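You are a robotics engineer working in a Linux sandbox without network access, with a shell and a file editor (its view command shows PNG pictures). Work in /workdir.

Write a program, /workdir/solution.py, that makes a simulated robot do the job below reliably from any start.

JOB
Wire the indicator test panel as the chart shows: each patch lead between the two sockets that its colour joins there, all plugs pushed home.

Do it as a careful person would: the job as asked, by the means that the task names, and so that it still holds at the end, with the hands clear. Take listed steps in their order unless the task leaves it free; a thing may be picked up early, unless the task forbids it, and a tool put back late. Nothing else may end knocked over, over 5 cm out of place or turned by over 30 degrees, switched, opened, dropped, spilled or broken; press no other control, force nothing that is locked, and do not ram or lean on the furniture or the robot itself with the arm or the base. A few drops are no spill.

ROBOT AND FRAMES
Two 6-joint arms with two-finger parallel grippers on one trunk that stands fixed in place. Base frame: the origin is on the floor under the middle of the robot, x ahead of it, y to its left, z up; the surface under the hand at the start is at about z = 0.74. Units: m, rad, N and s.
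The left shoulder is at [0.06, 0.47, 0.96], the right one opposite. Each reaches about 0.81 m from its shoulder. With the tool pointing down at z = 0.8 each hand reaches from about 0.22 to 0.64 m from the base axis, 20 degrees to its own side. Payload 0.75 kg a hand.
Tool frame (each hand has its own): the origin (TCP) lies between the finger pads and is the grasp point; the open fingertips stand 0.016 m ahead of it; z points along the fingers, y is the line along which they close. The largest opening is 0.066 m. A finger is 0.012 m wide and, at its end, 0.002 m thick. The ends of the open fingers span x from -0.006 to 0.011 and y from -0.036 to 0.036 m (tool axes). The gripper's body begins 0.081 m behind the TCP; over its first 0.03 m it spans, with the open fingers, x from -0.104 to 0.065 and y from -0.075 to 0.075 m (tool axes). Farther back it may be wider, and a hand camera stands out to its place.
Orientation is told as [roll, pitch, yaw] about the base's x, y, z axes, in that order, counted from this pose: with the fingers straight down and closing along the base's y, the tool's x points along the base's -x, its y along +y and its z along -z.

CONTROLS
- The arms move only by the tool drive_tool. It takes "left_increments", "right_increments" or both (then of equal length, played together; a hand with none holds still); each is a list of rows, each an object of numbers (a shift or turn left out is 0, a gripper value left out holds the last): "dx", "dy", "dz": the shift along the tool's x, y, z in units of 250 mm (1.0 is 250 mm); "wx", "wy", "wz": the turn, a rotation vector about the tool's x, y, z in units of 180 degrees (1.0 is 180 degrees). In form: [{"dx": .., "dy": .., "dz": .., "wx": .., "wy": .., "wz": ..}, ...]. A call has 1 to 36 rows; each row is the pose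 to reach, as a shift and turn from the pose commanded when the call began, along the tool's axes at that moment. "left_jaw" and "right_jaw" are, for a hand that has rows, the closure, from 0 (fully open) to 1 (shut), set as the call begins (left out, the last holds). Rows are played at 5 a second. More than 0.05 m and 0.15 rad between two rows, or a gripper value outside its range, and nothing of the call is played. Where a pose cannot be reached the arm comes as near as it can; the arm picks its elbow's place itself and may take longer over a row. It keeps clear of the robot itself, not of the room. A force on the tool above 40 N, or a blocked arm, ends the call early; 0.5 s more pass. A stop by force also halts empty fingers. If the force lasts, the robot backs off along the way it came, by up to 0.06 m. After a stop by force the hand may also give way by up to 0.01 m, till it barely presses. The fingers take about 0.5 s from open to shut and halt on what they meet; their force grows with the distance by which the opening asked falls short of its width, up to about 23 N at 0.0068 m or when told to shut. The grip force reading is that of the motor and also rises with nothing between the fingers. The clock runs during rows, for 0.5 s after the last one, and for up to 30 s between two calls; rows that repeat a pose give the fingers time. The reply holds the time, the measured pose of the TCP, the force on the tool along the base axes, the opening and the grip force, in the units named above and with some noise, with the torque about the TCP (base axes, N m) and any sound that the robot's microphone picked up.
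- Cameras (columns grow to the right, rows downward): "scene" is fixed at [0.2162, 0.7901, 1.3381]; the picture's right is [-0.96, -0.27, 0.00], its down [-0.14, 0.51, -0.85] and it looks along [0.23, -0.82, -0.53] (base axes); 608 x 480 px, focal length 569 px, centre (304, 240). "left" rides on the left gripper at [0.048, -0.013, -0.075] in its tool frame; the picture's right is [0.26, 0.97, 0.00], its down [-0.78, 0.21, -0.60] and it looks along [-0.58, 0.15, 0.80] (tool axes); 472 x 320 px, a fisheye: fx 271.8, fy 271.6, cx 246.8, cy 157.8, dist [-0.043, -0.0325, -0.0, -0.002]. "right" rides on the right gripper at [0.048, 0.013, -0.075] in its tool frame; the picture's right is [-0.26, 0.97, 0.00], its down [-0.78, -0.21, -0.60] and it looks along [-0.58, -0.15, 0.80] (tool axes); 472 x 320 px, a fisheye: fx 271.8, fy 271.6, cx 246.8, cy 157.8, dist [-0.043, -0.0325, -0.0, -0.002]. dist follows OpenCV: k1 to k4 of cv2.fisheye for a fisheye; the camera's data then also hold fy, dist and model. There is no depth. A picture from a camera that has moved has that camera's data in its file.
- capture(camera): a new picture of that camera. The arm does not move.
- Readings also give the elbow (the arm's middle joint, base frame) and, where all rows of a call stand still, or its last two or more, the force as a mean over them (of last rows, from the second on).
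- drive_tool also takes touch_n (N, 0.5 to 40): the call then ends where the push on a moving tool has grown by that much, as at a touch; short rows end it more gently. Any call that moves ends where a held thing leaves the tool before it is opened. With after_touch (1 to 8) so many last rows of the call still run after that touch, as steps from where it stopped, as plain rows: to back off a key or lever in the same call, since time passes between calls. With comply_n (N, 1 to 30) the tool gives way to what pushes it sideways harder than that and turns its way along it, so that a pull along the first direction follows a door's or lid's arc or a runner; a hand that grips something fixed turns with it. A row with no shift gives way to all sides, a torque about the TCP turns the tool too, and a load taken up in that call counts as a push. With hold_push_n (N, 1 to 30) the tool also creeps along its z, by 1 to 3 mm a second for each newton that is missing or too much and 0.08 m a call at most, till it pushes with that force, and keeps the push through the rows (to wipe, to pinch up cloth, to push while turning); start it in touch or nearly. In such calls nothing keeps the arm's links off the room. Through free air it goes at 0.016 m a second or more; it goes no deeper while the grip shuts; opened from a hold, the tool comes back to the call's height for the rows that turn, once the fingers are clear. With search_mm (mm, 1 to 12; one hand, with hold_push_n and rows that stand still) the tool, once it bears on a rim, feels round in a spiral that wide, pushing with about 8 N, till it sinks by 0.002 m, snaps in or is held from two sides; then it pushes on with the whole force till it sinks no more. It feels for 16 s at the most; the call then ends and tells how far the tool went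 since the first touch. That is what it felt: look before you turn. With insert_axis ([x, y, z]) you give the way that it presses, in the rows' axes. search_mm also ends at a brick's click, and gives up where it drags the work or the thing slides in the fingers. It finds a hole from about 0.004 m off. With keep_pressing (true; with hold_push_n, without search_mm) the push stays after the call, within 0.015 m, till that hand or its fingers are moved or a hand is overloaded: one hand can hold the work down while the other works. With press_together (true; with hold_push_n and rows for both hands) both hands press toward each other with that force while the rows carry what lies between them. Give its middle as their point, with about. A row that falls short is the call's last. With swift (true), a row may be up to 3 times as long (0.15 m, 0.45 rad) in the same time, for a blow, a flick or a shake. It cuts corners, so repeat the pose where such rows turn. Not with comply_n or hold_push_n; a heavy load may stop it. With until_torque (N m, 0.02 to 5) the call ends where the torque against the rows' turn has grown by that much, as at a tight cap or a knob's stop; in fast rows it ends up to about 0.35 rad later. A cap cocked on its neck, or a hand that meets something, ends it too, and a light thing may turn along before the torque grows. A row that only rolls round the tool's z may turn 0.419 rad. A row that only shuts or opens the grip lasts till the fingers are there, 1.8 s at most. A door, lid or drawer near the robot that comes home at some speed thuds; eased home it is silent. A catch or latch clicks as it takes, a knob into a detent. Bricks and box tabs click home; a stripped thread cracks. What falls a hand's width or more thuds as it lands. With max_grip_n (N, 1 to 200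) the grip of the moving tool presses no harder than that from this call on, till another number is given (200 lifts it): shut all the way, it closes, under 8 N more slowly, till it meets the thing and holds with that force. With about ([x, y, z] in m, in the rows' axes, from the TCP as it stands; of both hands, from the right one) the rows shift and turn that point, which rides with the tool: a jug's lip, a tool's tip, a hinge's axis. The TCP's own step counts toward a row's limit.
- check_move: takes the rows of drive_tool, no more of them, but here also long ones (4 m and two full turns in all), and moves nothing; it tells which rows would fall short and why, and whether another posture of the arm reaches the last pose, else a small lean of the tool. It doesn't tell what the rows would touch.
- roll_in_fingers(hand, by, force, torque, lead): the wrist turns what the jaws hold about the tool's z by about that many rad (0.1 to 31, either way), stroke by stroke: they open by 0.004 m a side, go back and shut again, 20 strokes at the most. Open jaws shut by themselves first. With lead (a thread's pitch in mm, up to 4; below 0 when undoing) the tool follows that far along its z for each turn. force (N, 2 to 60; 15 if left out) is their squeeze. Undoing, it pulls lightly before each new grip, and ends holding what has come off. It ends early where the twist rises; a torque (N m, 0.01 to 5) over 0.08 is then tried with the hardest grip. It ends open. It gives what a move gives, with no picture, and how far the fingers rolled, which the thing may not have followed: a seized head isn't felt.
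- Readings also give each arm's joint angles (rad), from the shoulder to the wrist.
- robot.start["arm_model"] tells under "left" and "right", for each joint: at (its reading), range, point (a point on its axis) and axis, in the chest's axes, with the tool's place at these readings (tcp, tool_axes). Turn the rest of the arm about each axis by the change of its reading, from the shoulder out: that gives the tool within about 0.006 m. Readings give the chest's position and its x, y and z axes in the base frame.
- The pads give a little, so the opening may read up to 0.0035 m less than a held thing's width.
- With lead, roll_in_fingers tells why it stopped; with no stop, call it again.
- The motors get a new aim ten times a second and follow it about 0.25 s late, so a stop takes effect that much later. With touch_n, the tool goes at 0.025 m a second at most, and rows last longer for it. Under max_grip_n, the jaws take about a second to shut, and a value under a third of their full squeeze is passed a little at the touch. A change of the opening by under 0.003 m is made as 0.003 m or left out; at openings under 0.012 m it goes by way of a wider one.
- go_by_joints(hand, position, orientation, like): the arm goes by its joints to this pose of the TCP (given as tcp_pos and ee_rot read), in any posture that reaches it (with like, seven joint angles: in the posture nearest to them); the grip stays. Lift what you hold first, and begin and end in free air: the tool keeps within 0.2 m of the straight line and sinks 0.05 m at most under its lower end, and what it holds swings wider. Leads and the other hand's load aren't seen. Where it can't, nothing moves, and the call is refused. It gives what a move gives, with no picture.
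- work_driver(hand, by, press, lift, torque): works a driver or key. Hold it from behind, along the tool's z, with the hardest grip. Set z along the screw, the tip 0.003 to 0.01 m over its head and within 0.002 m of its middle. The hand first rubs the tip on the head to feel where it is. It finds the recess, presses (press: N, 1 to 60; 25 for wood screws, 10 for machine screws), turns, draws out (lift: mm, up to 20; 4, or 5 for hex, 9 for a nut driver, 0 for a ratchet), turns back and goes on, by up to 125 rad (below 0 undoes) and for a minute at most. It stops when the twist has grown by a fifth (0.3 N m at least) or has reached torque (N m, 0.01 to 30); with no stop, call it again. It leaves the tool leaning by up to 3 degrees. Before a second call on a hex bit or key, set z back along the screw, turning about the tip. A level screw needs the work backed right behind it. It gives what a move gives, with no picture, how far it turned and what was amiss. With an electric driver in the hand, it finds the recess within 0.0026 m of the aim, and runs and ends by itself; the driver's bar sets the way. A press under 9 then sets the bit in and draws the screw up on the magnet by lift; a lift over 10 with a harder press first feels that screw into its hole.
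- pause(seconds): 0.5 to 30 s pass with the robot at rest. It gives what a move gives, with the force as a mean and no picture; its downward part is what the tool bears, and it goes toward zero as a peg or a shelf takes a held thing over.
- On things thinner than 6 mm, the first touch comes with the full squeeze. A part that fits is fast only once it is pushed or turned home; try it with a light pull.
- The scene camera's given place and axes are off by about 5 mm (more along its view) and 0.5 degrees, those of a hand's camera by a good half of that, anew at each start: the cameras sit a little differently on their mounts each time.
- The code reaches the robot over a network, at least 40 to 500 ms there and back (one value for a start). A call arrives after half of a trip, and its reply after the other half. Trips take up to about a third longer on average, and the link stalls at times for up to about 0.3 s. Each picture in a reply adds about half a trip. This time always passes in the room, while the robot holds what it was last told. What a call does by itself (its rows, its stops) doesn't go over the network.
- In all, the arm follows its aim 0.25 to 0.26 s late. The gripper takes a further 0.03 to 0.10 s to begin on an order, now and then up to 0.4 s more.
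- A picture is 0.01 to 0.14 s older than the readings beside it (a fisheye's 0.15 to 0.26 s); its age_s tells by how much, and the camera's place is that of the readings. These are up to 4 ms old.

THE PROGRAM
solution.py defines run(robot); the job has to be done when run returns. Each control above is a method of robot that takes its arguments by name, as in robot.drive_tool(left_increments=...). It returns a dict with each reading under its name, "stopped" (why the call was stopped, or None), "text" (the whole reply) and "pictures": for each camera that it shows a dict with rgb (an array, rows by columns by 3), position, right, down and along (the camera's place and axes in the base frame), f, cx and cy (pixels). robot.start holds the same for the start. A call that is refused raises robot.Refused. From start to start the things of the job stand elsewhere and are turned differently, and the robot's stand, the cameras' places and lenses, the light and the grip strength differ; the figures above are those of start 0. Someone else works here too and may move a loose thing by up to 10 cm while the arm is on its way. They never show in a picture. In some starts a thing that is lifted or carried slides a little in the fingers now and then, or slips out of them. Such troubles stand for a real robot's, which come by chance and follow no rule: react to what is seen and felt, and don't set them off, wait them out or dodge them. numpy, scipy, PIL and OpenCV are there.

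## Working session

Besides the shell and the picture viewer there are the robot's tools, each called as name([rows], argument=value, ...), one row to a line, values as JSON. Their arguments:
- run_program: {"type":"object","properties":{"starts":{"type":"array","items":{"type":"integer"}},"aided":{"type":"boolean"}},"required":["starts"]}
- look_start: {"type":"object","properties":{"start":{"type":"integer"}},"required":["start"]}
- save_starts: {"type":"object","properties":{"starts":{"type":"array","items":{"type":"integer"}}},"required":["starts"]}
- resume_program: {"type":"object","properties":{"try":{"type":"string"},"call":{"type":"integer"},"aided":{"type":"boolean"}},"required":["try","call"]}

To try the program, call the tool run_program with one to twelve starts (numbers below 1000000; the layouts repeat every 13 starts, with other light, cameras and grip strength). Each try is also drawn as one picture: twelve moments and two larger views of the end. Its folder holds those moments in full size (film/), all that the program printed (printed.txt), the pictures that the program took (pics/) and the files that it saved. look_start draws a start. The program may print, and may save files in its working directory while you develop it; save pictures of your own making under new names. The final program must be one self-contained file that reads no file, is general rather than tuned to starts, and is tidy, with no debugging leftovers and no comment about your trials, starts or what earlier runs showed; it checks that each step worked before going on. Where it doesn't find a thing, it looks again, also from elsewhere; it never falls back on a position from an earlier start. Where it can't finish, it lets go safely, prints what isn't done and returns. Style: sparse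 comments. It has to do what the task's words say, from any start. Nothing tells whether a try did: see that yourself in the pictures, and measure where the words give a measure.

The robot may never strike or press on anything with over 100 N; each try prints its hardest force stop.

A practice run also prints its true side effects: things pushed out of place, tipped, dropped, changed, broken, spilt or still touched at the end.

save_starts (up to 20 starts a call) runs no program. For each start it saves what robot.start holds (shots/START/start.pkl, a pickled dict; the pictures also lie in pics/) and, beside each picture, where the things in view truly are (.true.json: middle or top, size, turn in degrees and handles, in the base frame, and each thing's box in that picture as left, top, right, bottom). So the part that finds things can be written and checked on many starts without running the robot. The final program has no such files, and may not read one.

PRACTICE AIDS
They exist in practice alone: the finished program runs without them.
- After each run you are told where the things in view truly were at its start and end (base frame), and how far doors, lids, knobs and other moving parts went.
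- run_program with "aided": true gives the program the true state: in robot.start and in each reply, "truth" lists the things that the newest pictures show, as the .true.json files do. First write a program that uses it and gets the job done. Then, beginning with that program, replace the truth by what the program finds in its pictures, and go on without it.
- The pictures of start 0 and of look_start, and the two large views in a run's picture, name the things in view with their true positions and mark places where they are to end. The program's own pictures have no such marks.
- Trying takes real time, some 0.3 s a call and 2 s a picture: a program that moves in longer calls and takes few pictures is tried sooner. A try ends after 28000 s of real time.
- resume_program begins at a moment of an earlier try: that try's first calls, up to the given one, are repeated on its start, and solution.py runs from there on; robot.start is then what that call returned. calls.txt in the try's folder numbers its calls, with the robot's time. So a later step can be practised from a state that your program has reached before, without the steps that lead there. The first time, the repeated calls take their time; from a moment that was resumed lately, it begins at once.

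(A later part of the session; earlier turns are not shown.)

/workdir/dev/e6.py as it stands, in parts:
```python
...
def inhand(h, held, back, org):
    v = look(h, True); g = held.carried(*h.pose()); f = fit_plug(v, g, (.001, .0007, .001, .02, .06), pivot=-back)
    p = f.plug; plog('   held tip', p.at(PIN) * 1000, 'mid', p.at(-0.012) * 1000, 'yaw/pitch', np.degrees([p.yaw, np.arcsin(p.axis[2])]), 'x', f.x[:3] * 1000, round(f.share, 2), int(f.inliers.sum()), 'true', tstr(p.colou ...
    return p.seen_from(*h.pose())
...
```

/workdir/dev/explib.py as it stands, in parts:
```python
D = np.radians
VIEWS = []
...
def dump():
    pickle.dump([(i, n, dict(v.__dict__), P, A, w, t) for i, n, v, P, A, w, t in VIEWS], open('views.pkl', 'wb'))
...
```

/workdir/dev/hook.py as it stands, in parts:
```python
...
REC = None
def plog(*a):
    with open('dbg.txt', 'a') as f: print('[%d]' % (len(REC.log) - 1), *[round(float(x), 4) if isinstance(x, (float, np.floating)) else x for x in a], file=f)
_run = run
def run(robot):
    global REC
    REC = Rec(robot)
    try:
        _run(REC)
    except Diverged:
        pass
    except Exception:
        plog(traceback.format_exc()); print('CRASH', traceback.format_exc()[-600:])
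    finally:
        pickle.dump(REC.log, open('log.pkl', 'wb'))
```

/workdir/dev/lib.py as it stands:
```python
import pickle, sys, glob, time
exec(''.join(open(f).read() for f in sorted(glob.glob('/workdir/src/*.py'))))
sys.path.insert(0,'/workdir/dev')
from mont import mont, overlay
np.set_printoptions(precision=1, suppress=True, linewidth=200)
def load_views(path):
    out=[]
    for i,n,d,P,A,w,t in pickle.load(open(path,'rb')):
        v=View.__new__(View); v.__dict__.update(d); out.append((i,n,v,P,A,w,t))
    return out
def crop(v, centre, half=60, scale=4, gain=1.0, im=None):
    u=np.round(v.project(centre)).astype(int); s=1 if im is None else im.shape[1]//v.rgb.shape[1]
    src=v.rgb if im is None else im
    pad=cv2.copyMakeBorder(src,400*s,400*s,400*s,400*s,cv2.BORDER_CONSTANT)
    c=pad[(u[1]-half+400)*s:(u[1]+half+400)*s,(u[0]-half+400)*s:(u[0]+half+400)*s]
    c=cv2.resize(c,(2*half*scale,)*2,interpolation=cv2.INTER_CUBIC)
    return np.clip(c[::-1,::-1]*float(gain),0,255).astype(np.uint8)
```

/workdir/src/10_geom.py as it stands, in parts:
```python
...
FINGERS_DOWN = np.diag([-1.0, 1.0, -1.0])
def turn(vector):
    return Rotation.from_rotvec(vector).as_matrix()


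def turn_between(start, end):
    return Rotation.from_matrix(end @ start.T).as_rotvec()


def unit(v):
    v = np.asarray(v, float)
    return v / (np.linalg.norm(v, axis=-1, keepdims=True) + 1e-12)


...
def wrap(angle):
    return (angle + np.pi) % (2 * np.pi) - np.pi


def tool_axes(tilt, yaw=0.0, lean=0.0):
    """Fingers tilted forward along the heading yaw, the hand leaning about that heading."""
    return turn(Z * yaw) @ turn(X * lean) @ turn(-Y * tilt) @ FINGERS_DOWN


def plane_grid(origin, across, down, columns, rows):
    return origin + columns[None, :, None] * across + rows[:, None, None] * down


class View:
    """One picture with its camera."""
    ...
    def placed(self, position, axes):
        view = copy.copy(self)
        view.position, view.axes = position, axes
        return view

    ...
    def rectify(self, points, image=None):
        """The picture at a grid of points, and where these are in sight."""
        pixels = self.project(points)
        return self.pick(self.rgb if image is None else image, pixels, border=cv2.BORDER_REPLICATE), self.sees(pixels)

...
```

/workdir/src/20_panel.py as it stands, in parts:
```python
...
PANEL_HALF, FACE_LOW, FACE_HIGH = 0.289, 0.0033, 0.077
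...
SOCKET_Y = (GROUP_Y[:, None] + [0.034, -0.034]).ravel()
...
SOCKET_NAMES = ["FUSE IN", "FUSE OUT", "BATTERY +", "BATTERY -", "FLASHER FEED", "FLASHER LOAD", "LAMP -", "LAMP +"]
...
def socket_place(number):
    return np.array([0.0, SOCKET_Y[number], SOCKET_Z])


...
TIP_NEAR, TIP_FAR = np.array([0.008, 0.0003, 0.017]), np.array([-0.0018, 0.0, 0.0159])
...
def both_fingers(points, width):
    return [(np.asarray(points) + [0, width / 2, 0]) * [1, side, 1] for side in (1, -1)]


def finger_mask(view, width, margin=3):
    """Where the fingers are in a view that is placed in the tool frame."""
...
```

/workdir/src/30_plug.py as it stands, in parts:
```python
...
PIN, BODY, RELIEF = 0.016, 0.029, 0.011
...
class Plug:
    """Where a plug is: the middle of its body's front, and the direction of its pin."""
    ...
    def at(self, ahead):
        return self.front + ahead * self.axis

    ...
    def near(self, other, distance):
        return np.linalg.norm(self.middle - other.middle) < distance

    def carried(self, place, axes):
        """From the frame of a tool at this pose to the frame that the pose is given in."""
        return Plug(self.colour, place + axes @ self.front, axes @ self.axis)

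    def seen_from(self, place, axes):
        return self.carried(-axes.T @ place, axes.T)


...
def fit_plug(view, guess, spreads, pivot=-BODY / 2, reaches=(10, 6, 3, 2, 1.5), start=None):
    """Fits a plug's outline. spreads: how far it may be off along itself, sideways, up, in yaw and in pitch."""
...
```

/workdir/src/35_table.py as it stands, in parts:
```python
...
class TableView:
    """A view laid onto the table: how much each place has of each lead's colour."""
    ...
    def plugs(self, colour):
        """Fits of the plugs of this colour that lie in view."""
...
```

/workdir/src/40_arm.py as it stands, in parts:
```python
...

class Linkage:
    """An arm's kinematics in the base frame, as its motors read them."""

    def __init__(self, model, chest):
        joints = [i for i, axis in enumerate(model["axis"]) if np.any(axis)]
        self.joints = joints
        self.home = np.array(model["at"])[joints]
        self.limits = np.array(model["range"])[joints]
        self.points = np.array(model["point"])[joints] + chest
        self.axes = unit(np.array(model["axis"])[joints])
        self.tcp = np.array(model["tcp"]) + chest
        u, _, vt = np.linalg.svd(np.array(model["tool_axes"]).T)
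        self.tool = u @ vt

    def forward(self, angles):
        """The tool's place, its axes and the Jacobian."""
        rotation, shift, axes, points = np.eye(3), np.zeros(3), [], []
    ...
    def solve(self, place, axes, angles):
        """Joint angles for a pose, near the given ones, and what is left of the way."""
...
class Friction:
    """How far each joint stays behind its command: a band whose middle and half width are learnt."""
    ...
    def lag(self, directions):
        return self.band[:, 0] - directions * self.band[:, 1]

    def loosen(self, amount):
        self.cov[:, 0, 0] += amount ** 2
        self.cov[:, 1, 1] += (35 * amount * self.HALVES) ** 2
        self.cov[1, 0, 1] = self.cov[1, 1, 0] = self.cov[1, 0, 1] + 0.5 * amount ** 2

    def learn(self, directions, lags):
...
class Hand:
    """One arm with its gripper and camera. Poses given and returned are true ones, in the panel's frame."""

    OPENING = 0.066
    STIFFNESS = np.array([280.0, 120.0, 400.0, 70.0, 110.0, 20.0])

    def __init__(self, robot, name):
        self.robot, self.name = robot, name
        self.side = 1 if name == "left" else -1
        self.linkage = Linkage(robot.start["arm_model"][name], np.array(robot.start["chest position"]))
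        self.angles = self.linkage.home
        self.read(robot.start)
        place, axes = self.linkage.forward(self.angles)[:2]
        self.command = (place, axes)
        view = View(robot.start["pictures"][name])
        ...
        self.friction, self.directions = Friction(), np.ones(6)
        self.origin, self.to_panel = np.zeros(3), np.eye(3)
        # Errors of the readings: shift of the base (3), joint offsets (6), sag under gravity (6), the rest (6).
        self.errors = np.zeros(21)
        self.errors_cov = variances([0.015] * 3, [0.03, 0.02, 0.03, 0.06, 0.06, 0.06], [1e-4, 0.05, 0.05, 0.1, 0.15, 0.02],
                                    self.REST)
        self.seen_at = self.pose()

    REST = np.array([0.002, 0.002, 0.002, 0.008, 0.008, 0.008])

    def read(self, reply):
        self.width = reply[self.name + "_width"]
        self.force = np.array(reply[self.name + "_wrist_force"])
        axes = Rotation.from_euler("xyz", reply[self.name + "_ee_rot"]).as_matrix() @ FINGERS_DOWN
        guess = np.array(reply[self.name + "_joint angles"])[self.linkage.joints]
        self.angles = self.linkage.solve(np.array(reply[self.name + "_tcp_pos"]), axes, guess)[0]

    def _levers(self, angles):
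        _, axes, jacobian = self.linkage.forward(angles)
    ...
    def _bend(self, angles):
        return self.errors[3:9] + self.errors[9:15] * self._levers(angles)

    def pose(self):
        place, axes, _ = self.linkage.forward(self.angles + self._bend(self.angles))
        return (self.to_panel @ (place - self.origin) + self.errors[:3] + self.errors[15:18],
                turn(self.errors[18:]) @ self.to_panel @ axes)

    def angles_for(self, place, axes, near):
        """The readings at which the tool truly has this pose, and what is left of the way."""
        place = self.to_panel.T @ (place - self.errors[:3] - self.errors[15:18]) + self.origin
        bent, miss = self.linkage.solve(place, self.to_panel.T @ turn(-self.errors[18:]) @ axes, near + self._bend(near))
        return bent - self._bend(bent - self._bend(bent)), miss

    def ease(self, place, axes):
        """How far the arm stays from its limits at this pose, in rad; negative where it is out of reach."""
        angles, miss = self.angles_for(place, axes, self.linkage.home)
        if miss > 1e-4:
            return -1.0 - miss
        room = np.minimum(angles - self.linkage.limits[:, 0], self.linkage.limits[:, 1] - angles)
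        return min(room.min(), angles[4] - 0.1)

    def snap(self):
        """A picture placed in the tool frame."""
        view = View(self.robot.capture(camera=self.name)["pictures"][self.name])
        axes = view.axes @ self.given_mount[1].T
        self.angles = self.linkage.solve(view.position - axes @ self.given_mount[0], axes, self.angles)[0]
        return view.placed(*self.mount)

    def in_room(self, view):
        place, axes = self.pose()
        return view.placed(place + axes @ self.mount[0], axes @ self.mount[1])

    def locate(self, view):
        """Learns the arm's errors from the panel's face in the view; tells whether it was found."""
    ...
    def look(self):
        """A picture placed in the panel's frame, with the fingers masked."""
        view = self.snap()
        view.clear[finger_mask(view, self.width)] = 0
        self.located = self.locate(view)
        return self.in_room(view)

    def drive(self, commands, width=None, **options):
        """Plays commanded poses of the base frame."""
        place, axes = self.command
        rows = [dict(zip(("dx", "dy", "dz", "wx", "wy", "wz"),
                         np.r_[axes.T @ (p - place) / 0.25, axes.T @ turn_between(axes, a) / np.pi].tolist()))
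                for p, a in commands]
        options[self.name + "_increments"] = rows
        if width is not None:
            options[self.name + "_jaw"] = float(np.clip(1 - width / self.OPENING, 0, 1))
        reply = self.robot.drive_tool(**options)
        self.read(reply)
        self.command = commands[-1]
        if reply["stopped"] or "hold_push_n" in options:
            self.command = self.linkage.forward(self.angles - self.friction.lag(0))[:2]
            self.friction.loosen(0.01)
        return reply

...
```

```bash
cd /workdir; cat > dev/s6.py <<'E'
exec(open('/workdir/dev/lib.py').read())
log=pickle.load(open('runs/010_start14/log.pkl','rb'))
class R: start=log[0][2]
h=Hand(R,'left'); D=np.radians
np.set_printoptions(precision=2)
print(h.linkage.limits.T, h.linkage.points, h.linkage.axes, h.linkage.home)
def miny(x,z,R,m=0.1):
    for y in np.arange(0.2,-0.35,-0.01):
        if h.ease(np.array([x,y,0.74+z]),R)<m: return round((y+0.01)*100)
for tilt in (10,20,30):
  for lean in (0,-15,-30,-45):
    print('tilt',tilt,'lean',lean,'socket(x=.535)',miny(0.535,0.05,tool_axes(D(tilt),0,D(lean))),'table x=.25...5:',[[miny(x,0.016,tool_axes(D(tilt),D(yw),D(lean))) for x in (0.25,0.3,0.35,0.4,0.45,0.5)] for yw in (-35,0,35)])
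print([(yw,round(h.ease(np.array([.4,.15,.756]),tool_axes(D(15),D(yw))),2)) for yw in range(-180,181,20)])
print([(yw,round(h.ease(np.array([.35,.05,.756]),tool_axes(D(15),D(yw))),2)) for yw in range(-180,181,20)])
for s in range(13,25):
    vs=load_views(f'runs/010_start{s}/views.pkl'); truth={}
    for v in vs:
        for t in v[6]:
            if 'plug' in t['name']: truth[tuple(t['centre'])]=t
    print(s,(vs[0][3][:2]*100).round().astype(int),' '.join('%s(%d,%d,%d)'%(t['name'][0],t['centre'][0]*100,round(t['centre'][1]*100),t['yaw']-90) for t in sorted(truth.values(),key=lambda t:-t['centre'][1])))
E
python3 dev/s6.py
```

```text
[[-3.05 -1.82  0.03 -3.05 -1.83 -3.05]
 [ 3.05  1.22  3.11  3.05  2.2   3.05]] [[0.06 0.47 0.91]
 [0.06 0.47 0.96]
 [0.11 0.38 1.25]
 [0.21 0.21 1.27]
 [0.26 0.12 1.27]
 [0.26 0.13 1.17]] [[ 0.    0.   -1.  ]
 [ 0.86  0.51  0.  ]
 [ 0.86  0.51  0.  ]
 [-0.5   0.86 -0.08]
 [ 0.86  0.51  0.  ]
 [ 0.01 -0.01  1.  ]] [ 1.04  0.14  1.35 -0.    1.66  1.04]
tilt 10 lean 0 socket(x=.535) 8 table x=.25...5: [[-11, -9, -7, -4, 0, 4], [-9, -7, -5, -2, 1, 5], [-7, -5, -3, 0, 4, 8]]
tilt 10 lean -15 socket(x=.535) 3 table x=.25...5: [[-14, -12, -9, -6, -2, 3], [21, 21, -10, -7, -4, 1], [-11, -10, -8, -6, -2, 1]]
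tilt 10 lean -30 socket(x=.535) -1 table x=.25...5: [[-16, -13, -10, -7, -2, 4], [13, 13, -14, -11, -8, -3], [21, 21, 21, 21, 21, 21]]
tilt 10 lean -45 socket(x=.535) -4 table x=.25...5: [[-16, -14, -10, -6, 0, 7], [-6, -6, -16, -13, -10, -5], [21, 21, 21, 21, 20, 14]]
tilt 20 lean 0 socket(x=.535) 5 table x=.25...5: [[21, 21, 21, -7, -4, 0], [-9, -8, -6, -4, -1, 3], [-5, -4, -2, 1, 4, 8]]
tilt 20 lean -15 socket(x=.535) 0 table x=.25...5: [[21, 20, -12, -9, -6, -1], [21, 21, 21, 21, 21, -2], [-9, -8, -7, -5, -2, 2]]
tilt 20 lean -30 socket(x=.535) -4 table x=.25...5: [[-18, -16, -14, -10, -6, -1], [21, 21, 16, 17, 16, -5], [21, 21, 21, 21, 21, 21]]
tilt 20 lean -45 socket(x=.535) -6 table x=.25...5: [[-19, -17, -14, -10, -5, 1], [20, 12, 1, -2, -1, -7], [21, 21, 21, 21, 21, 21]]
tilt 30 lean 0 socket(x=.535) 2 table x=.25...5: [[-15, -14, 21, 21, 21, 21], [-9, -8, -7, -5, -2, 1], [-3, -2, 0, 2, 5, 8]]
tilt 30 lean -15 socket(x=.535) -2 table x=.25...5: [[21, 21, 16, 16, -9, -5], [21, 21, 21, -9, 21, 21], [21, -6, -5, -3, 0, 3]]
tilt 30 lean -30 socket(x=.535) 21 table x=.25...5: [[-1, -1, -16, -13, -9, -5], [21, 21, 21, 21, 21, 20], [21, 21, 21, 21, 21, 21]]
tilt 30 lean -45 socket(x=.535) 6 table x=.25...5: [[-20, -18, -16, -12, -8, -3], [21, 21, 21, 18, 10, 3], [21, 21, 21, 21, 21, 21]]
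[(-180, np.float64(-0.68)), (-160, np.float64(0.44)), (-140, np.float64(0.48)), (-120, np.float64(0.53)), (-100, np.float64(0.57)), (-80, np.float64(0.47)), (-60, np.float64(0.38)), (-40, np.float64(0.36)), (-20, np.float64(0.41)), (0, np.float64(0.51)), (20, np.float64(0.56)), (40, np.float64(0.51)), (60, np.float64(0.47)), (80, np.float64(0.43)), (100, np.float64(0.39)), (120, np.float64(0.15)), (140, np.float64(-0.13)), (160, np.float64(-0.41)), (180, np.float64(-0.68))]
[(-180, np.float64(-0.89)), (-160, np.float64(0.34)), (-140, np.float64(0.39)), (-120, np.float64(0.44)), (-100, np.float64(0.48)), (-80, np.float64(0.51)), (-60, np.float64(0.47)), (-40, np.float64(0.49)), (-20, np.float64(0.5)), (0, np.float64(0.46)), (20, np.float64(0.42)), (40, np.float64(0.36)), (60, np.float64(0.31)), (80, np.float64(0.26)), (100, np.float64(0.22)), (120, np.float64(-0.02)), (140, np.float64(-0.31)), (160, np.float64(-0.6)), (180, np.float64(-0.89))]
13 [55 11] b(41,30,-6) b(40,25,-6) r(45,14,-7) r(39,8,-20) g(46,4,-13) g(41,1,-6) y(47,-6,-28) y(44,-11,-29)
14 [56  6] b(50,30,-30) b(47,26,-30) r(43,11,11) r(44,6,11) g(47,-3,19) g(49,-8,19) y(41,-8,19) y(42,-13,21)
15 [55 11] b(47,36,-2) b(47,31,-2) r(42,18,7) r(42,12,6) g(48,4,-22) g(46,0,-23) y(50,-12,-2) y(50,-17,-2)
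16 [56  5] b(47,28,5) b(47,23,5) r(44,10,-6) r(43,5,-6) g(50,-4,-7) g(50,-9,-7) y(46,-15,-9) y(45,-20,-9)
17 [55 11] b(45,34,-7) b(42,29,-14) r(44,21,-26) r(42,16,-26) g(44,9,-12) g(43,4,-12) y(44,-3,-18) y(43,-8,-18)
18 [56 -4] b(50,15,0) b(50,10,0) r(48,1,7) r(49,-4,7) g(48,-15,-13) g(47,-20,-13) y(48,-25,20) y(50,-30,20)
19 [55  5] b(47,31,-18) b(46,26,-18) r(46,16,14) r(47,10,16) g(48,3,-6) g(48,-3,-6) y(41,-9,15) y(43,-14,15)
20 [55  5] b(42,29,7) b(42,24,7) r(42,16,37) r(46,11,31) g(48,5,-29) g(45,1,-29) y(42,-14,6) y(42,-19,6)
21 [55  5] b(41,25,10) b(42,20,5) r(43,14,-7) r(42,10,-5) g(46,2,-29) g(44,-3,-28) y(47,-18,-23) y(45,-23,-23)
22 [50 -5] b(40,15,9) b(41,10,9) r(41,3,18) r(39,-4,10) g(44,-13,-19) g(43,-18,-19) y(42,-27,-33) y(39,-32,-33)
23 [54  6] b(41,26,-26) b(39,22,-26) r(44,13,27) r(45,8,32) g(49,1,-26) g(47,-4,-28) y(42,-11,-24) y(40,-15,-24)
24 [55  6] b(45,27,2) b(45,22,2) r(46,14,10) r(47,9,10) g(44,5,9) g(45,0,9) y(41,-11,26) y(43,-16,26)
```

```bash
cd /workdir; python3 - <<'E'
import json,glob
for f in sorted(glob.glob('shots/1/pics/*scene*.true.json')+glob.glob('shots/1/*scene*.true.json'))[:1]:
    d=json.load(open(f))
    for t in (d if isinstance(d,list) else d.get('things',d)): 
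        if 'plug' not in str(t) and 'lead' not in str(t): print(t)
E
cat > dev/s7.py <<'E'
exec(open('/workdir/dev/lib.py').read())
# rectify vertical planes through the knobs, and the panel's top
vs=load_views('runs/010_start14/views.pkl')
ims=[]
for k in (0,5,11):
    v=vs[k][2]
    g=plane_grid(np.array([0.04,0,0.0]),-Y,-Z,np.arange(-0.32,0.32,0.0005),np.arange(-0.15,-0.05,0.0005))
    im=v.rectify(g)[0].copy()
    for z in range(0,200,20): im[z,::4]=255
    ims.append(im)
    g=plane_grid(np.array([0.0,0,0.08]),-Y,-X,np.arange(-0.32,0.32,0.0005),np.arange(-0.11,0.01,0.0005))
    im=v.rectify(g)[0].copy()
    for z in range(0,240,20): im[z,::4]=255
    if k==0: ims.append(im)
cv2.imwrite('view/m.png',np.vstack(ims)[...,::-1])
E
python3 dev/s7.py
```

```text
(no output)
```

View /workdir/view/m.png

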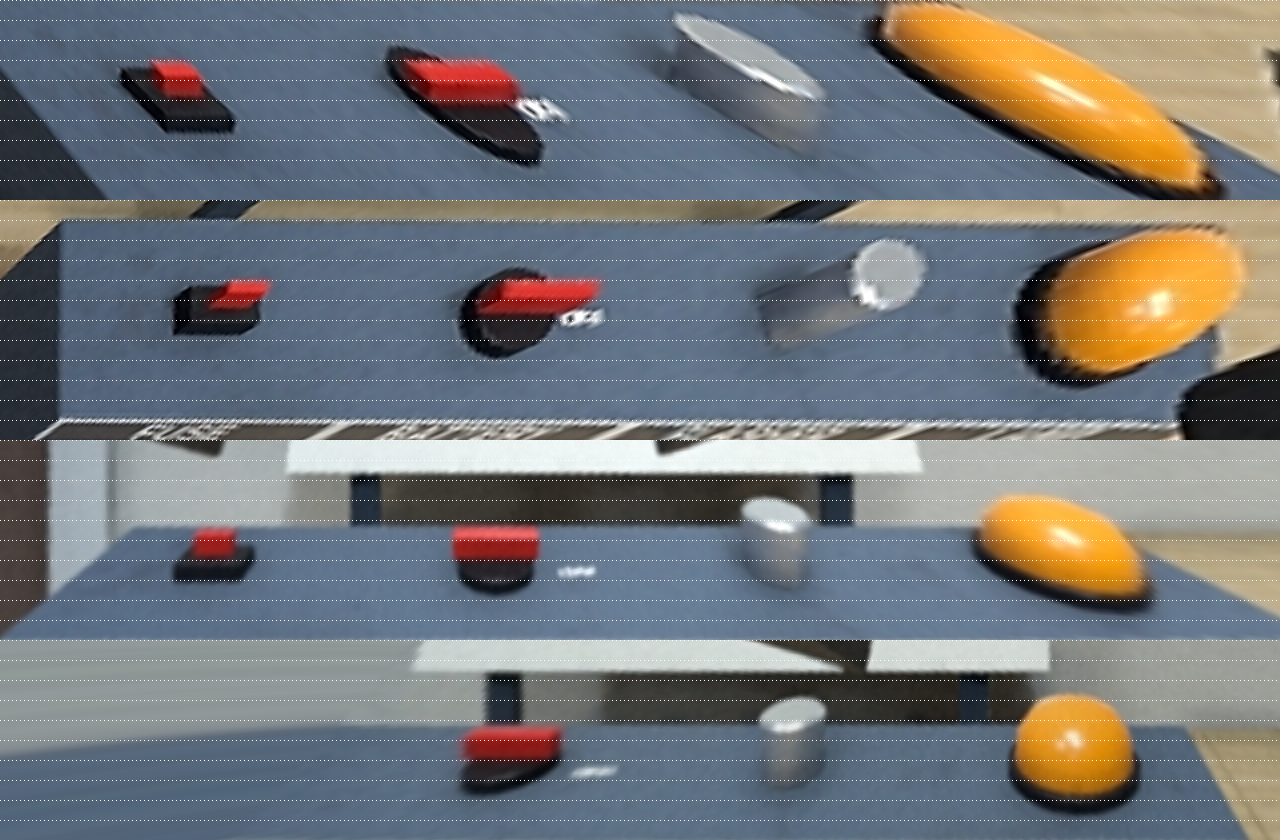

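```bash
cd /workdir; python3 - <<'E'
p='/workdir/src/40_arm.py'; s=open(p).read()
s=s.replace('''        self.tool = u @ vt
''','''        self.tool = u @ vt
        upper, fore = unit(self.points[[2, 4]] - self.points[[1, 2]])
        self.straight_elbow = self.home[2] + np.arccos(upper @ fore)
''')
s=s.replace('''        joints = [i for i, axis in enumerate(model["axis"]) if np.any(axis)]
        self.joints = joints
''','''        self.joints = joints = [i for i, axis in enumerate(model["axis"]) if np.any(axis)]
''')
a=s.index('    def ease('); b=s.index('    def snap(')
s=s[:a]+'''    def posture(self, place, axes):
        """The readings for a pose, with the elbow up and the wrist bent downward; None if there are none."""
        offset = self.origin + place - self.linkage.points[1]
        swing = -np.arctan2(offset[1], offset[0])
        spin = wrap(swing + np.arctan2(-axes[0, 1], axes[1, 1]))
        angles, miss = self.angles_for(place, axes, np.array([swing, -0.6, 1.7, 0.0, 0.9, spin]))
        angles[5] = wrap(angles[5])
        return angles if miss < 1e-4 else None

    def strain(self, place, axes):
        """How hard a pose is for the arm: 0 if easy, infinite if out of reach or too close to the panel."""
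        angles = None if touches_panel(place, axes) else self.posture(place, axes)
        if angles is None:
            return np.inf
        room = np.minimum(angles - self.linkage.limits[:, 0], self.linkage.limits[:, 1] - angles).min()
        margins = np.array([room - 0.1, self.linkage.straight_elbow - angles[2] - 0.3, angles[4] - 0.2])
        return np.inf if margins.min() < 0 else float((np.clip(1 - margins / [0.2, 0.4, 0.3], 0, 1) ** 2).sum())

'''+s[b:]
a=s.index('    def drive(')
s=s[:a]+'''    def drive(self, commands, width=None):
        """Plays commanded poses of the base frame; raises Mishap where the robot stops."""
        poses = [self.command]
        for pose in commands:
            poses += between(poses[-1], pose, 0.045, 0.14)
        for start in range(1, len(poses), 36):
            (place, axes), batch = self.command, poses[start:start + 36]
            order = {self.name + "_increments": [
                dict(zip(("dx", "dy", "dz", "wx", "wy", "wz"),
                         np.r_[axes.T @ (p - place) / 0.25, axes.T @ turn_between(axes, a) / np.pi].tolist()))
                for p, a in batch]}
            if width is not None:
                order[self.name + "_jaw"] = float(np.clip(1 - width / self.OPENING, 0, 1))
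            reply = self.robot.drive_tool(**order)
            self.read(reply)
            self.command = batch[-1]
            if reply["stopped"]:
                self.command = self.linkage.forward(self.angles - self.friction.lag(0))[:2]
                self.friction.loosen(0.01)
                raise Mishap(f"the {self.name} arm stopped: {reply['stopped']}")

    def grip(self, width):
        self.drive([self.command] * 3, width)

    def jump(self, place, axes):
        """Goes through free air by the joints, after which the command is known exactly."""
        angles = self.posture(place, axes) - self.friction.lag(0)
        goal = self.linkage.forward(angles)[:2]
        like = np.zeros(7)
        like[self.linkage.joints] = angles
        orientation = Rotation.from_matrix(goal[1] @ FINGERS_DOWN).as_euler("xyz")
        self.read(self.robot.go_by_joints(hand=self.name, position=goal[0].tolist(), orientation=orientation.tolist(),
                                          like=like.tolist()))
        self.command = goal

    def _path(self, poses, step):
        """Joint angles along straight lines; on the way the wrist turns as the joints would have it."""
        place, path = self.pose()[0], [self.angles]
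        for goal, axes in poses:
            first, last = path[-1], self.posture(goal, axes)
            if last is None:
                raise Mishap(f"a place is out of the {self.name} arm's reach")
            count = int(np.ceil(max(np.linalg.norm(goal - place) / step, np.abs(last - first).max() / 0.12, 1)))
            for share in np.arange(1, count) / count:
                angles = first + share * (last - first)
                path.append(self.angles_for(place + share * (goal - place), self.pose(angles)[1], angles)[0])
            path.append(last)
            place = goal
        return path

    def move(self, *poses, step=0.03, rest=2, width=None, push=None):
        """Goes through the poses, leading each joint by its friction and by the push that the hand is to give."""
        path = self._path(poses, step)
        load = 0.0
        if push is not None:
            load = self.linkage.forward(path[-1])[2][:3].T @ self.to_panel.T @ push / self.STIFFNESS
        stuck_at, commands = path[0], []
        for before, angles in zip(path, path[1:]):
            reverses = (stuck_at - angles) * self.directions > 1.5 * Friction.NOISE
            reverses &= push is None
            self.directions = np.where(reverses, -self.directions, self.directions)
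            stuck_at = np.where((angles - stuck_at) * self.directions > 0, angles, stuck_at)
            lead = load - self.friction.lag(self.directions)
            commands += [self.linkage.forward(q + lead)[:2] for q in ((before, angles) if reverses[1] else (angles,))]
        self.drive(commands + commands[-1:] * rest, width)
        plog('  go', self.name[0], poses[-1][0] * 1000, 'err', (self.pose()[0] - poses[-1][0]) * 1000, np.degrees(turn_between(poses[-1][1], self.pose()[1])), 'F', self.force, 'w', self.width)  #DBG
        if push is None and rest:
            self.friction.loosen(0.001 + 0.01 * np.abs(path[-1] - path[0]).max())
            lags = self.angles - self.linkage.solve(*self.command, self.angles)[0]
            went = (path[-1] - path[0]) * self.directions > 0
            self.friction.learn(self.directions * (went | (len(poses) > 1) | (len(path) > 4)), lags)
'''
s=s.replace('''    def pose(self):
        place, axes, _ = self.linkage.forward(self.angles + self._bend(self.angles))
''','''    def pose(self, angles=None):
        angles = self.angles if angles is None else angles
        place, axes, _ = self.linkage.forward(angles + self._bend(angles))
''')
s=s.replace('''class Linkage:''','''class Mishap(Exception):
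    """A step didn't go as planned."""


HAND_CORNERS = np.array([[x, side * y, z] for side in (1, -1) for x, y, z in (
    (-0.002, 0.013, 0.016), (0.008, 0.013, 0.017), (-0.01, 0.02, -0.007), (-0.02, 0.03, -0.033), (-0.029, 0.04, -0.058),
    (0.027, 0.04, -0.057), (-0.104, 0.03, -0.081), (-0.08, 0.03, -0.081), (-0.055, 0.03, -0.081), (-0.03, 0.075, -0.081),
    (0.03, 0.075, -0.081), (0.07, 0.03, -0.07))])


def touches_panel(place, axes):
    """Whether the hand comes too close to the panel or to the fittings on its top."""
    x, y, z = (place + HAND_CORNERS @ axes.T).T
    return bool(np.any((np.abs(y) < PANEL_HALF + 0.02) & (((x > -0.001) & (z < 0.088)) | ((x > 0.02) & (z < 0.118)))))


def between(start, end, longest, widest):
    """Evenly spaced poses that lead from one pose to another."""
    shift, rotation = end[0] - start[0], turn_between(start[1], end[1])
    count = int(np.ceil(max(np.linalg.norm(shift) / longest, np.linalg.norm(rotation) / widest, 1)))
    return [(start[0] + share * shift, turn(share * rotation) @ start[1]) for share in np.arange(1, count + 1) / count]


class Linkage:''')
s=s.replace('''        self.located = self.locate(view)
        return self.in_room(view)
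''','''        before = self.pose()  #DBG
        self.located = self.locate(view)
        note_view(self, self.in_room(view), before)  #DBG
        return self.in_room(view)
''')
s=s.replace('''    REST = np.array([0.002, 0.002, 0.002, 0.008, 0.008, 0.008])

''','').replace('''    STIFFNESS = np.array([280.0, 120.0, 400.0, 70.0, 110.0, 20.0])
''','''    STIFFNESS = np.array([280.0, 120.0, 400.0, 70.0, 110.0, 20.0])
    REST = np.array([0.002, 0.002, 0.002, 0.008, 0.008, 0.008])
''')
open(p,'w').write(s)
E
cat > dev/s8.py <<'E'
exec(open('/workdir/dev/lib.py').read())
log=pickle.load(open('runs/010_start14/log.pkl','rb'))
class R: start=log[0][2]
D=np.radians; np.set_printoptions(precision=2)
for n in ('left','right'):
  h=Hand(R,n); h.origin=np.array([.55,0,.74]); print(h.linkage.straight_elbow)
  for p,t in (((-.28,.33,.14),5),((-.19,0,.17),-8),((-.24,.36,.17),-8),((-.02,.3,.05),20),((-.02,.1,.05),20),((-.15,.14,.27),70),((-.19,0,.02),15)):
    P=np.array(p)*[1,h.side,1]; t0=time.time(); print(p,t,h.posture(P,tool_axes(D(t))),h.strain(P,tool_axes(D(t))),round(time.time()-t0,4))
h=Hand(R,'left'); h.origin=np.array([.55,0,.74])
for tilt in (10,15,20,25,30):
  print(tilt,[[round(min([h.strain(np.array([x,y,.05]),tool_axes(D(tilt),0,D(l))) for x in (-0.06,-0.014)],key=lambda v:-v),1) for l in (0,-10,-20,-30)] for y in (0.3,0.15,0.08,0.04,0,-0.03)])
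E
python3 dev/s8.py
```

```text
2.499405447385774
(-0.28, 0.33, 0.14) 5 [ 0.63 -0.18  2.43 -0.07  0.83  0.67] inf 0.003
(-0.19, 0, 0.17) -8 [0.96 0.91 0.63 0.12 1.68 0.97] 0.0 0.0032
(-0.24, 0.36, 0.17) -8 [ 0.38 -0.06  2.17  0.06  1.16  0.35] 0.8704766137137792 0.0026
(-0.02, 0.3, 0.05) 20 [ 0.4   0.58  1.73 -0.27  0.53  0.61] 0.0 0.0031
(-0.02, 0.1, 0.05) 20 [ 0.74  0.9   1.09 -0.3   0.91  0.9 ] 0.0 0.0039
(-0.15, 0.14, 0.27) 70 [ 1.14  0.18  1.97 -1.49  1.03  2.06] 0.18691811190060825 0.0033
(-0.19, 0, 0.02) 15 [ 1.08  0.89  1.2  -0.28  0.95  1.24] 0.0 0.0033
2.0255913349088273
(-0.28, 0.33, 0.14) 5 [ 0.63 -0.18  2.43 -0.07  0.83  0.67] inf 0.0034
(-0.19, 0, 0.17) -8 [0.96 0.91 0.63 0.12 1.68 0.97] 0.0 0.0047
(-0.24, 0.36, 0.17) -8 [ 0.38 -0.06  2.17  0.06  1.16  0.35] inf 0.0027
(-0.02, 0.3, 0.05) 20 [ 0.4   0.58  1.73 -0.27  0.53  0.61] inf 0.0031
(-0.02, 0.1, 0.05) 20 [ 0.74  0.9   1.09 -0.3   0.91  0.9 ] 0.0 0.0037
(-0.15, 0.14, 0.27) 70 [ 1.14  0.18  1.97 -1.49  1.03  2.06] inf 0.0037
(-0.19, 0, 0.02) 15 [ 1.08  0.89  1.2  -0.28  0.95  1.24] 0.0 0.0044
10 [[inf, 0.0, 0.0, 0.0], [inf, inf, inf, inf], [inf, inf, inf, inf], [inf, inf, inf, inf], [inf, inf, inf, inf], [inf, inf, inf, inf]]
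15 [[0.0, 0.1, 0.1, 0.2], [0.0, 0.0, 0.0, inf], [0.3, 0.0, 0.0, inf], [inf, 0.5, 0.0, inf], [inf, inf, 0.8, inf], [inf, inf, inf, inf]]
20 [[0.1, 0.4, 0.6, 0.4], [0.0, 0.0, 0.3, 0.6], [0.1, 0.0, 0.0, 0.5], [inf, 0.2, 0.0, 0.3], [inf, inf, 0.4, 0.1], [inf, inf, inf, 0.6]]
25 [[0.4, 1.3, inf, 0.7], [0.0, 0.1, 0.8, inf], [0.0, 0.0, 0.2, inf], [0.6, 0.1, 0.0, 0.8], [inf, 1.0, 0.2, 0.4], [inf, inf, inf, 0.4]]
30 [[0.8, inf, inf, 1.0], [0.0, 0.2, inf, inf], [0.0, 0.0, 0.5, inf], [0.3, 0.0, 0.2, inf], [inf, 0.6, 0.1, 0.7], [inf, inf, 0.8, 0.3]]
```

```bash
cd /workdir; sed -i 's/self.home\[2\] + np.arccos(upper @ fore)/self.home[2] - np.arccos(upper @ fore)/; s/self.linkage.straight_elbow - angles\[2\] - 0.3/angles[2] - self.linkage.straight_elbow - 0.3/' src/40_arm.py; python3 dev/s8.py | awk 'NR==1||NR==9||NR>16'
cat > src/50_work.py <<'E'


# ---------------------------------------------------------------- taking and placing one plug

PAD = np.array([0.003, 0.0, 0.011])
STRADDLE, WIDE = 0.022, 0.036
CARRY_Z = 0.062
LYING_SPREADS = (0.004, 0.004, 0.0005, 0.06, 0.01)


class Grip:
    """How the fingers stand to a plug's body; back is counted from its front."""

    def __init__(self, tilt, lean=0.0, back=0.013, backward=False):
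        self.tilt, self.lean, self.back, self.backward = tilt, lean, back, backward

    def pose(self, plug, height=0.0):
        """The tool's pose at a lying plug, with the lower fingertip this high over the table."""
        axes = tool_axes(self.tilt, plug.yaw + np.pi * self.backward, self.lean)
        place = plug.at(-self.back) - axes @ PAD
        up = unit(Z - axes[2, 1] * axes[:, 1])
        lowest = min((place + axes @ tip)[2] for tip in both_fingers(TIP_NEAR, STRADDLE))
        return place + up * (height - lowest) / up[2], axes


def refit(view, plug):
    """The lying plug's place as this view shows it."""
    fit = fit_plug(view, plug, LYING_SPREADS)
    if fit.share < 0.6:
        fits = [f for f in TableView(view).plugs(plug.colour) if f.plug.near(plug, 0.025) and f.plug.axis @ plug.axis > 0.8]
        fit = max(fits + [fit], key=lambda f: f.inliers.sum())
    plog('  lying', fit.plug.at(-0.012) * 1000, np.degrees(fit.plug.yaw), round(fit.share, 2), int(fit.inliers.sum()), tstr(fit.plug))  #DBG
    if fit.inliers.sum() < 14 or fit.share < 0.45:
        raise Mishap(f"the {plug.colour} plug isn't where it was seen")
    return fit.plug


class Held:
    """A plug between the fingers, kept in the tool frame."""

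    def __init__(self, hand, plug, grip):
        self.hand, self.grip = hand, grip
        plug = plug.seen_from(*hand.pose())
        self.expected = self.plug = Plug(plug.colour, plug.front * [1, 0, 1], plug.axis * [1, 0, 1])

    def now(self):
        return self.plug.carried(*self.hand.pose())

    def feel(self):
        if self.hand.width < 0.0098:
            raise Mishap(f"the {self.plug.colour} plug has slipped from the fingers")

    def look(self):
        """Measures the plug in the fingers anew, and tells where it is."""
        self.feel()
        view = self.hand.look()
        guess, pivot = self.expected.carried(*self.hand.pose()), -self.grip.back
        fit = fit_plug(view, guess, (0.001, 0.0007, 0.001, 0.02, 0.06), pivot)
        if fit.share < 0.7 or fit.surprise > 5:
            fits = [fit_plug(view, guess, (0.004, 0.0007, 0.002, 0.03, 0.2), pivot, start=[ahead, 0, 0, 0, pitch, 0])
                    for ahead in (-0.006, 0, 0.006) for pitch in (-0.25, 0, 0.25)]
            best = max(fits, key=lambda f: f.inliers.sum())
            plog('  slid?', round(fit.share, 2), fit.surprise, round(best.share, 2), best.x[:3] * 1000, np.degrees(best.x[3:5]))  #DBG
            if best.inliers.sum() >= fit.inliers.sum():
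                fit, self.expected = best, best.plug.seen_from(*self.hand.pose())
        p = fit.plug; plog('  held tip', p.at(PIN) * 1000, 'mid', p.at(-0.012) * 1000, 'yp', np.degrees([p.yaw, np.arcsin(p.axis[2])]), 'x', fit.x[:3] * 1000, round(fit.share, 2), int(fit.inliers.sum()), round(fit.surprise, 1), tstr(p))  #DBG
        if fit.share < 0.45:
            raise Mishap(f"the {self.plug.colour} plug doesn't sit well in the fingers")
        self.plug = fit.plug.seen_from(*self.hand.pose())
        return fit.plug

    def pose(self, front, axes):
        return front - axes @ self.plug.front, axes


def pick_up(hand, plug, grip):
    hand.move(grip.pose(plug, 0.1), grip.pose(plug, 0.055), width=WIDE)
    for height in (0.028, 0.016):
        plug = refit(hand.look(), plug)
        hand.move(grip.pose(plug, height), step=0.01)
    plug = refit(hand.look(), plug)
    hand.move(grip.pose(plug, 0.0), step=0.006, width=STRADDLE)
    hand.move(grip.pose(plug, -0.001), push=-2.0 * Z)
    plug = refit(hand.look(), plug)
    held = Held(hand, plug, grip)
    plog('  before grip', plug.seen_from(*hand.pose()).at(-grip.back) * 1000)  #DBG
    hand.grip(0.0)
    plog('  grip', hand.width)  #DBG
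    if not 0.0102 < hand.width < 0.0124:
        hand.grip(STRADDLE)
        raise Mishap(f"the fingers didn't close on the {plug.colour} plug alone")
    hand.move(grip.pose(plug, 0.04), step=0.01)
    held.look()
    return held


def put_down(held, spot, grip):
    hand = held.hand
    hand.move(grip.pose(spot, CARRY_Z), step=0.02, rest=1)
    hand.move(grip.pose(spot, 0.02), step=0.015)
    held.look()
    hand.move(grip.pose(spot, 0.0), step=0.006)
    hand.grip(STRADDLE)
    hand.move(grip.pose(spot, 0.06), step=0.015, rest=0)


# ---------------------------------------------------------------- plugging in

def bring_to_socket(held, socket, axes, offset):
    """Brings the pin's tip in front of the hole, always moving toward it; gives the tool's axes."""
    hand, hole = held.hand, socket_place(socket) + offset
    for gap in (0.03, 0.017, 0.009, 0.004, 0.002):
        if gap > 0.01:
            axes = turn(np.cross(axes @ held.plug.axis, X)) @ axes
            if not np.isfinite(hand.strain(*held.pose(hole - 0.002 * X, axes))):
                raise Mishap(f"the {held.plug.colour} plug has turned too far in the fingers")
        hand.move(held.pose(hole - (PIN + gap) * X, axes), step=0.01 if gap > 0.02 else 0.005)
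        held.look()
    return axes


def feed_in(held, socket, axes, offset):
    """Pushes the pin in as far as a moderate force takes it; gives the depth."""
    hand, hole = held.hand, socket_place(socket) + offset
    force, trim, depth = 0.0, np.zeros(3), held.now().at(PIN)[0]
    for _ in range(20):
        hand.move(held.pose(hole + trim + (depth + 0.0025 - PIN) * X, axes), push=force * X)
        held.feel()
        tip = held.now().at(PIN)
        force += 2.5 * (tip[0] - depth < 0.001)
        depth = tip[0]
        trim = np.clip(trim + 0.5 * (hole - tip) * [0, 1, 1], -0.0015, 0.0015)
        plog('  feed', force, 'depth', depth * 1000, 'off', (tip - hole)[1:] * 1000, tstr(held.now()))  #DBG
        if depth > 0.012 or force > (13 if depth > 0.003 else 8):
            break
    hand.move(hand.pose(), push=0 * X)
    return held.look().at(PIN)[0]


def plug_in(held, socket, lean):
    hand, axes = held.hand, tool_axes(held.grip.tilt, 0.0, lean)
    lane = np.array([-0.085, SOCKET_Y[socket], CARRY_Z])
    hand.move(held.pose(lane, axes), step=0.02, rest=1)
    held.look()
    for rise in (0.0, 0.0, -0.002, 0.002):
        axes = bring_to_socket(held, socket, axes, rise * Z)
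        if np.linalg.norm((held.now().at(PIN) - socket_place(socket) - rise * Z)[1:]) < 0.002:
            if feed_in(held, socket, axes, rise * Z) > 0.005:
                hand.grip(STRADDLE)
                return
    raise Mishap(f"the {held.plug.colour} plug didn't go into {SOCKET_NAMES[socket]}")


def see_in_socket(view, colour, socket):
    """The fit of a plug of this colour that sits in the socket, or None."""
    guess = Plug(colour, socket_place(socket) - 0.003 * X, X)
    fit = max((fit_plug(view, guess, (0.005, 0.0004, 0.0004, 0.015, 0.015), 0.0, (5, 3, 2, 1.5), [ahead, 0, 0, 0, 0, 0])
               for ahead in (0.003, -0.001, -0.006)), key=lambda f: f.inliers.sum())
    p = fit.plug; plog('  socket', socket, 'gap', -p.front[0] * 1000, (p.front - socket_place(socket))[1:] * 1000, np.degrees([p.yaw, np.arcsin(p.axis[2])]), round(fit.share, 2), int(fit.inliers.sum()), tstr(p))  #DBG
    return fit if fit.share > 0.5 and fit.inliers.sum() >= 14 else None


SEAT_TILT, SEAT_WIDTH = np.radians(20), 0.0065
SHOULDER_TOUCH = np.array([-0.003, 0.0, 0.0115])


def seat_pose(socket, lean, gap):
    """The pose in which the fingers' front edges touch the rear of a plug's body that is this far from home."""
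    axes = tool_axes(SEAT_TILT, 0.0, lean)
    return socket_place(socket) - (BODY + gap) * X - axes @ SHOULDER_TOUCH, axes


def press_home(hand, socket, lean, gap):
    """Straddles the plug's neck, from beside or above its body, and pushes on the body's rear."""
    hand.move(seat_pose(socket, lean, gap + 0.012), step=0.01, width=STRADDLE)
    for behind in (0.007, 0.004):
        hand.look()
        hand.move(seat_pose(socket, lean, gap + behind), step=0.005)
    hand.look()
    hand.grip(SEAT_WIDTH)
    home, axes = seat_pose(socket, lean, 0.0)
    force, trim, left = 0.0, np.zeros(3), (home - hand.pose()[0])[0]
    for _ in range(25):
        hand.move((home + trim - (left - 0.0025) * X, axes), push=force * X)
        miss = home - hand.pose()[0]
        force += 3.0 * (left - miss[0] < 0.001)
        left = miss[0]
        trim = np.clip(trim + 0.5 * miss * [0, 1, 1], -0.0015, 0.0015)
        plog('  press', force, 'miss', miss * 1000, 'Fread', np.linalg.norm(hand.force), tstr(Plug('', socket_place(socket), X)))  #DBG
        if force > 30 or np.linalg.norm(hand.force) > 35 or left < -0.005:
            break
        hand.look()  #DBG
    hand.move(hand.pose(), push=0 * X)
    hand.grip(STRADDLE)
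E
python3 - <<'E'
p='/workdir/dev/hook.py'; s=open(p).read()
s=s.replace('''_run = run
''','''VIEWS = []; ORG = [np.zeros(3)]
def note_view(h, v, before):
    P, A = h.pose(); f = h.face_fit; ORG[0] = h.origin
    d = (P - before[0]) * 1000
    if not h.located or np.abs(d).max() > 2.5: plog('  look', h.name[0], h.located, 'corr', d, np.degrees(turn_between(before[1], A)), 'sd', np.sqrt(np.diag(h.cov))[:3] * 1000, f and (int(f.inliers.sum()), round(float(f.share), 2), round(float(f.surprise), 1)))
    VIEWS.append((len(REC.log) - 1, h.name, v, P, A, h.width, REC.truth))
def tstr(p):
    ts = [t for t in REC.truth or [] if t['name'].endswith(p.colour + ' banana plug')]
    if not ts: return ''
    t = min(ts, key=lambda t: np.linalg.norm(np.array(t['centre']) - ORG[0] - p.at(-0.012)))
    return 'TRUE %s %d %d' % ((np.array(t['centre']) - ORG[0]) * 1000, t['yaw'] - 90, t['tilt'])
_run = run
''').replace('''        pickle.dump(REC.log, open('log.pkl', 'wb'))''','''        pickle.dump(REC.log, open('log.pkl', 'wb'))
        pickle.dump([(i, n, {k: x for k, x in v.__dict__.items() if k not in ('rgb', 'clear')}, P, A, w, t) for i, n, v, P, A, w, t in VIEWS], open('views.pkl', 'wb'))''')
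open(p,'w').write(s)
p='/workdir/dev/lib.py'; s=open(p).read()
s=s.replace('''        v=View.__new__(View); v.__dict__.update(d); out''','''        v=View.__new__(View)
        if 'rgb' not in d:
            if LOG.get('path')!=path: LOG.update(path=path,log=pickle.load(open(path.replace('views.pkl','log.pkl'),'rb')))
            v=View(LOG['log'][i][2]['pictures'][n]); v.__dict__.update(d)
            if n!='scene': v.clear[finger_mask(v.placed(A.T@(v.position-P),A.T@v.axes),w)]=0
        v.__dict__.update(d); out''').replace('def load_views','LOG={}\nplog=lambda *a: None\ntstr=lambda p: ""\ndef load_views')
open(p,'w').write(s)
E
du -sh runs/010_start13 runs/009_start1; ls runs/009_start1; df -h /workdir | tail -1
```

```text
0.195734552614226
0.19586866509117262
10 [[inf, 0.0, 0.0, 0.0], [inf, inf, inf, inf], [inf, inf, inf, inf], [inf, inf, inf, inf], [inf, inf, inf, inf], [inf, inf, inf, inf]]
15 [[0.0, 0.0, 0.0, 0.0], [0.0, 0.0, 0.0, inf], [0.3, 0.0, 0.0, inf], [inf, 0.6, 0.0, inf], [inf, inf, 1.0, inf], [inf, inf, inf, inf]]
20 [[0.0, 0.3, 0.4, 0.1], [0.0, 0.0, 0.3, 0.6], [0.1, 0.0, 0.0, 0.5], [inf, 0.2, 0.0, 0.3], [inf, inf, 0.4, 0.1], [inf, inf, inf, 0.6]]
25 [[0.2, 1.0, inf, 0.2], [0.0, 0.1, 0.8, inf], [0.0, 0.0, 0.2, inf], [0.7, 0.1, 0.0, 0.8], [inf, 1.3, 0.2, 0.4], [inf, inf, inf, 0.4]]
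30 [[0.5, inf, inf, 0.4], [0.0, 0.2, inf, inf], [0.0, 0.0, 0.5, inf], [0.3, 0.0, 0.2, inf], [inf, 0.7, 0.1, 0.7], [inf, inf, 0.8, 0.3]]
27M	runs/010_start13
122M	runs/009_start1
calls.txt
dbg.txt
film
film.png
log.pkl
pics
printed.txt
solution.py
views.pkl
/dev/vda        252G  2.3G   79G   3% /
```

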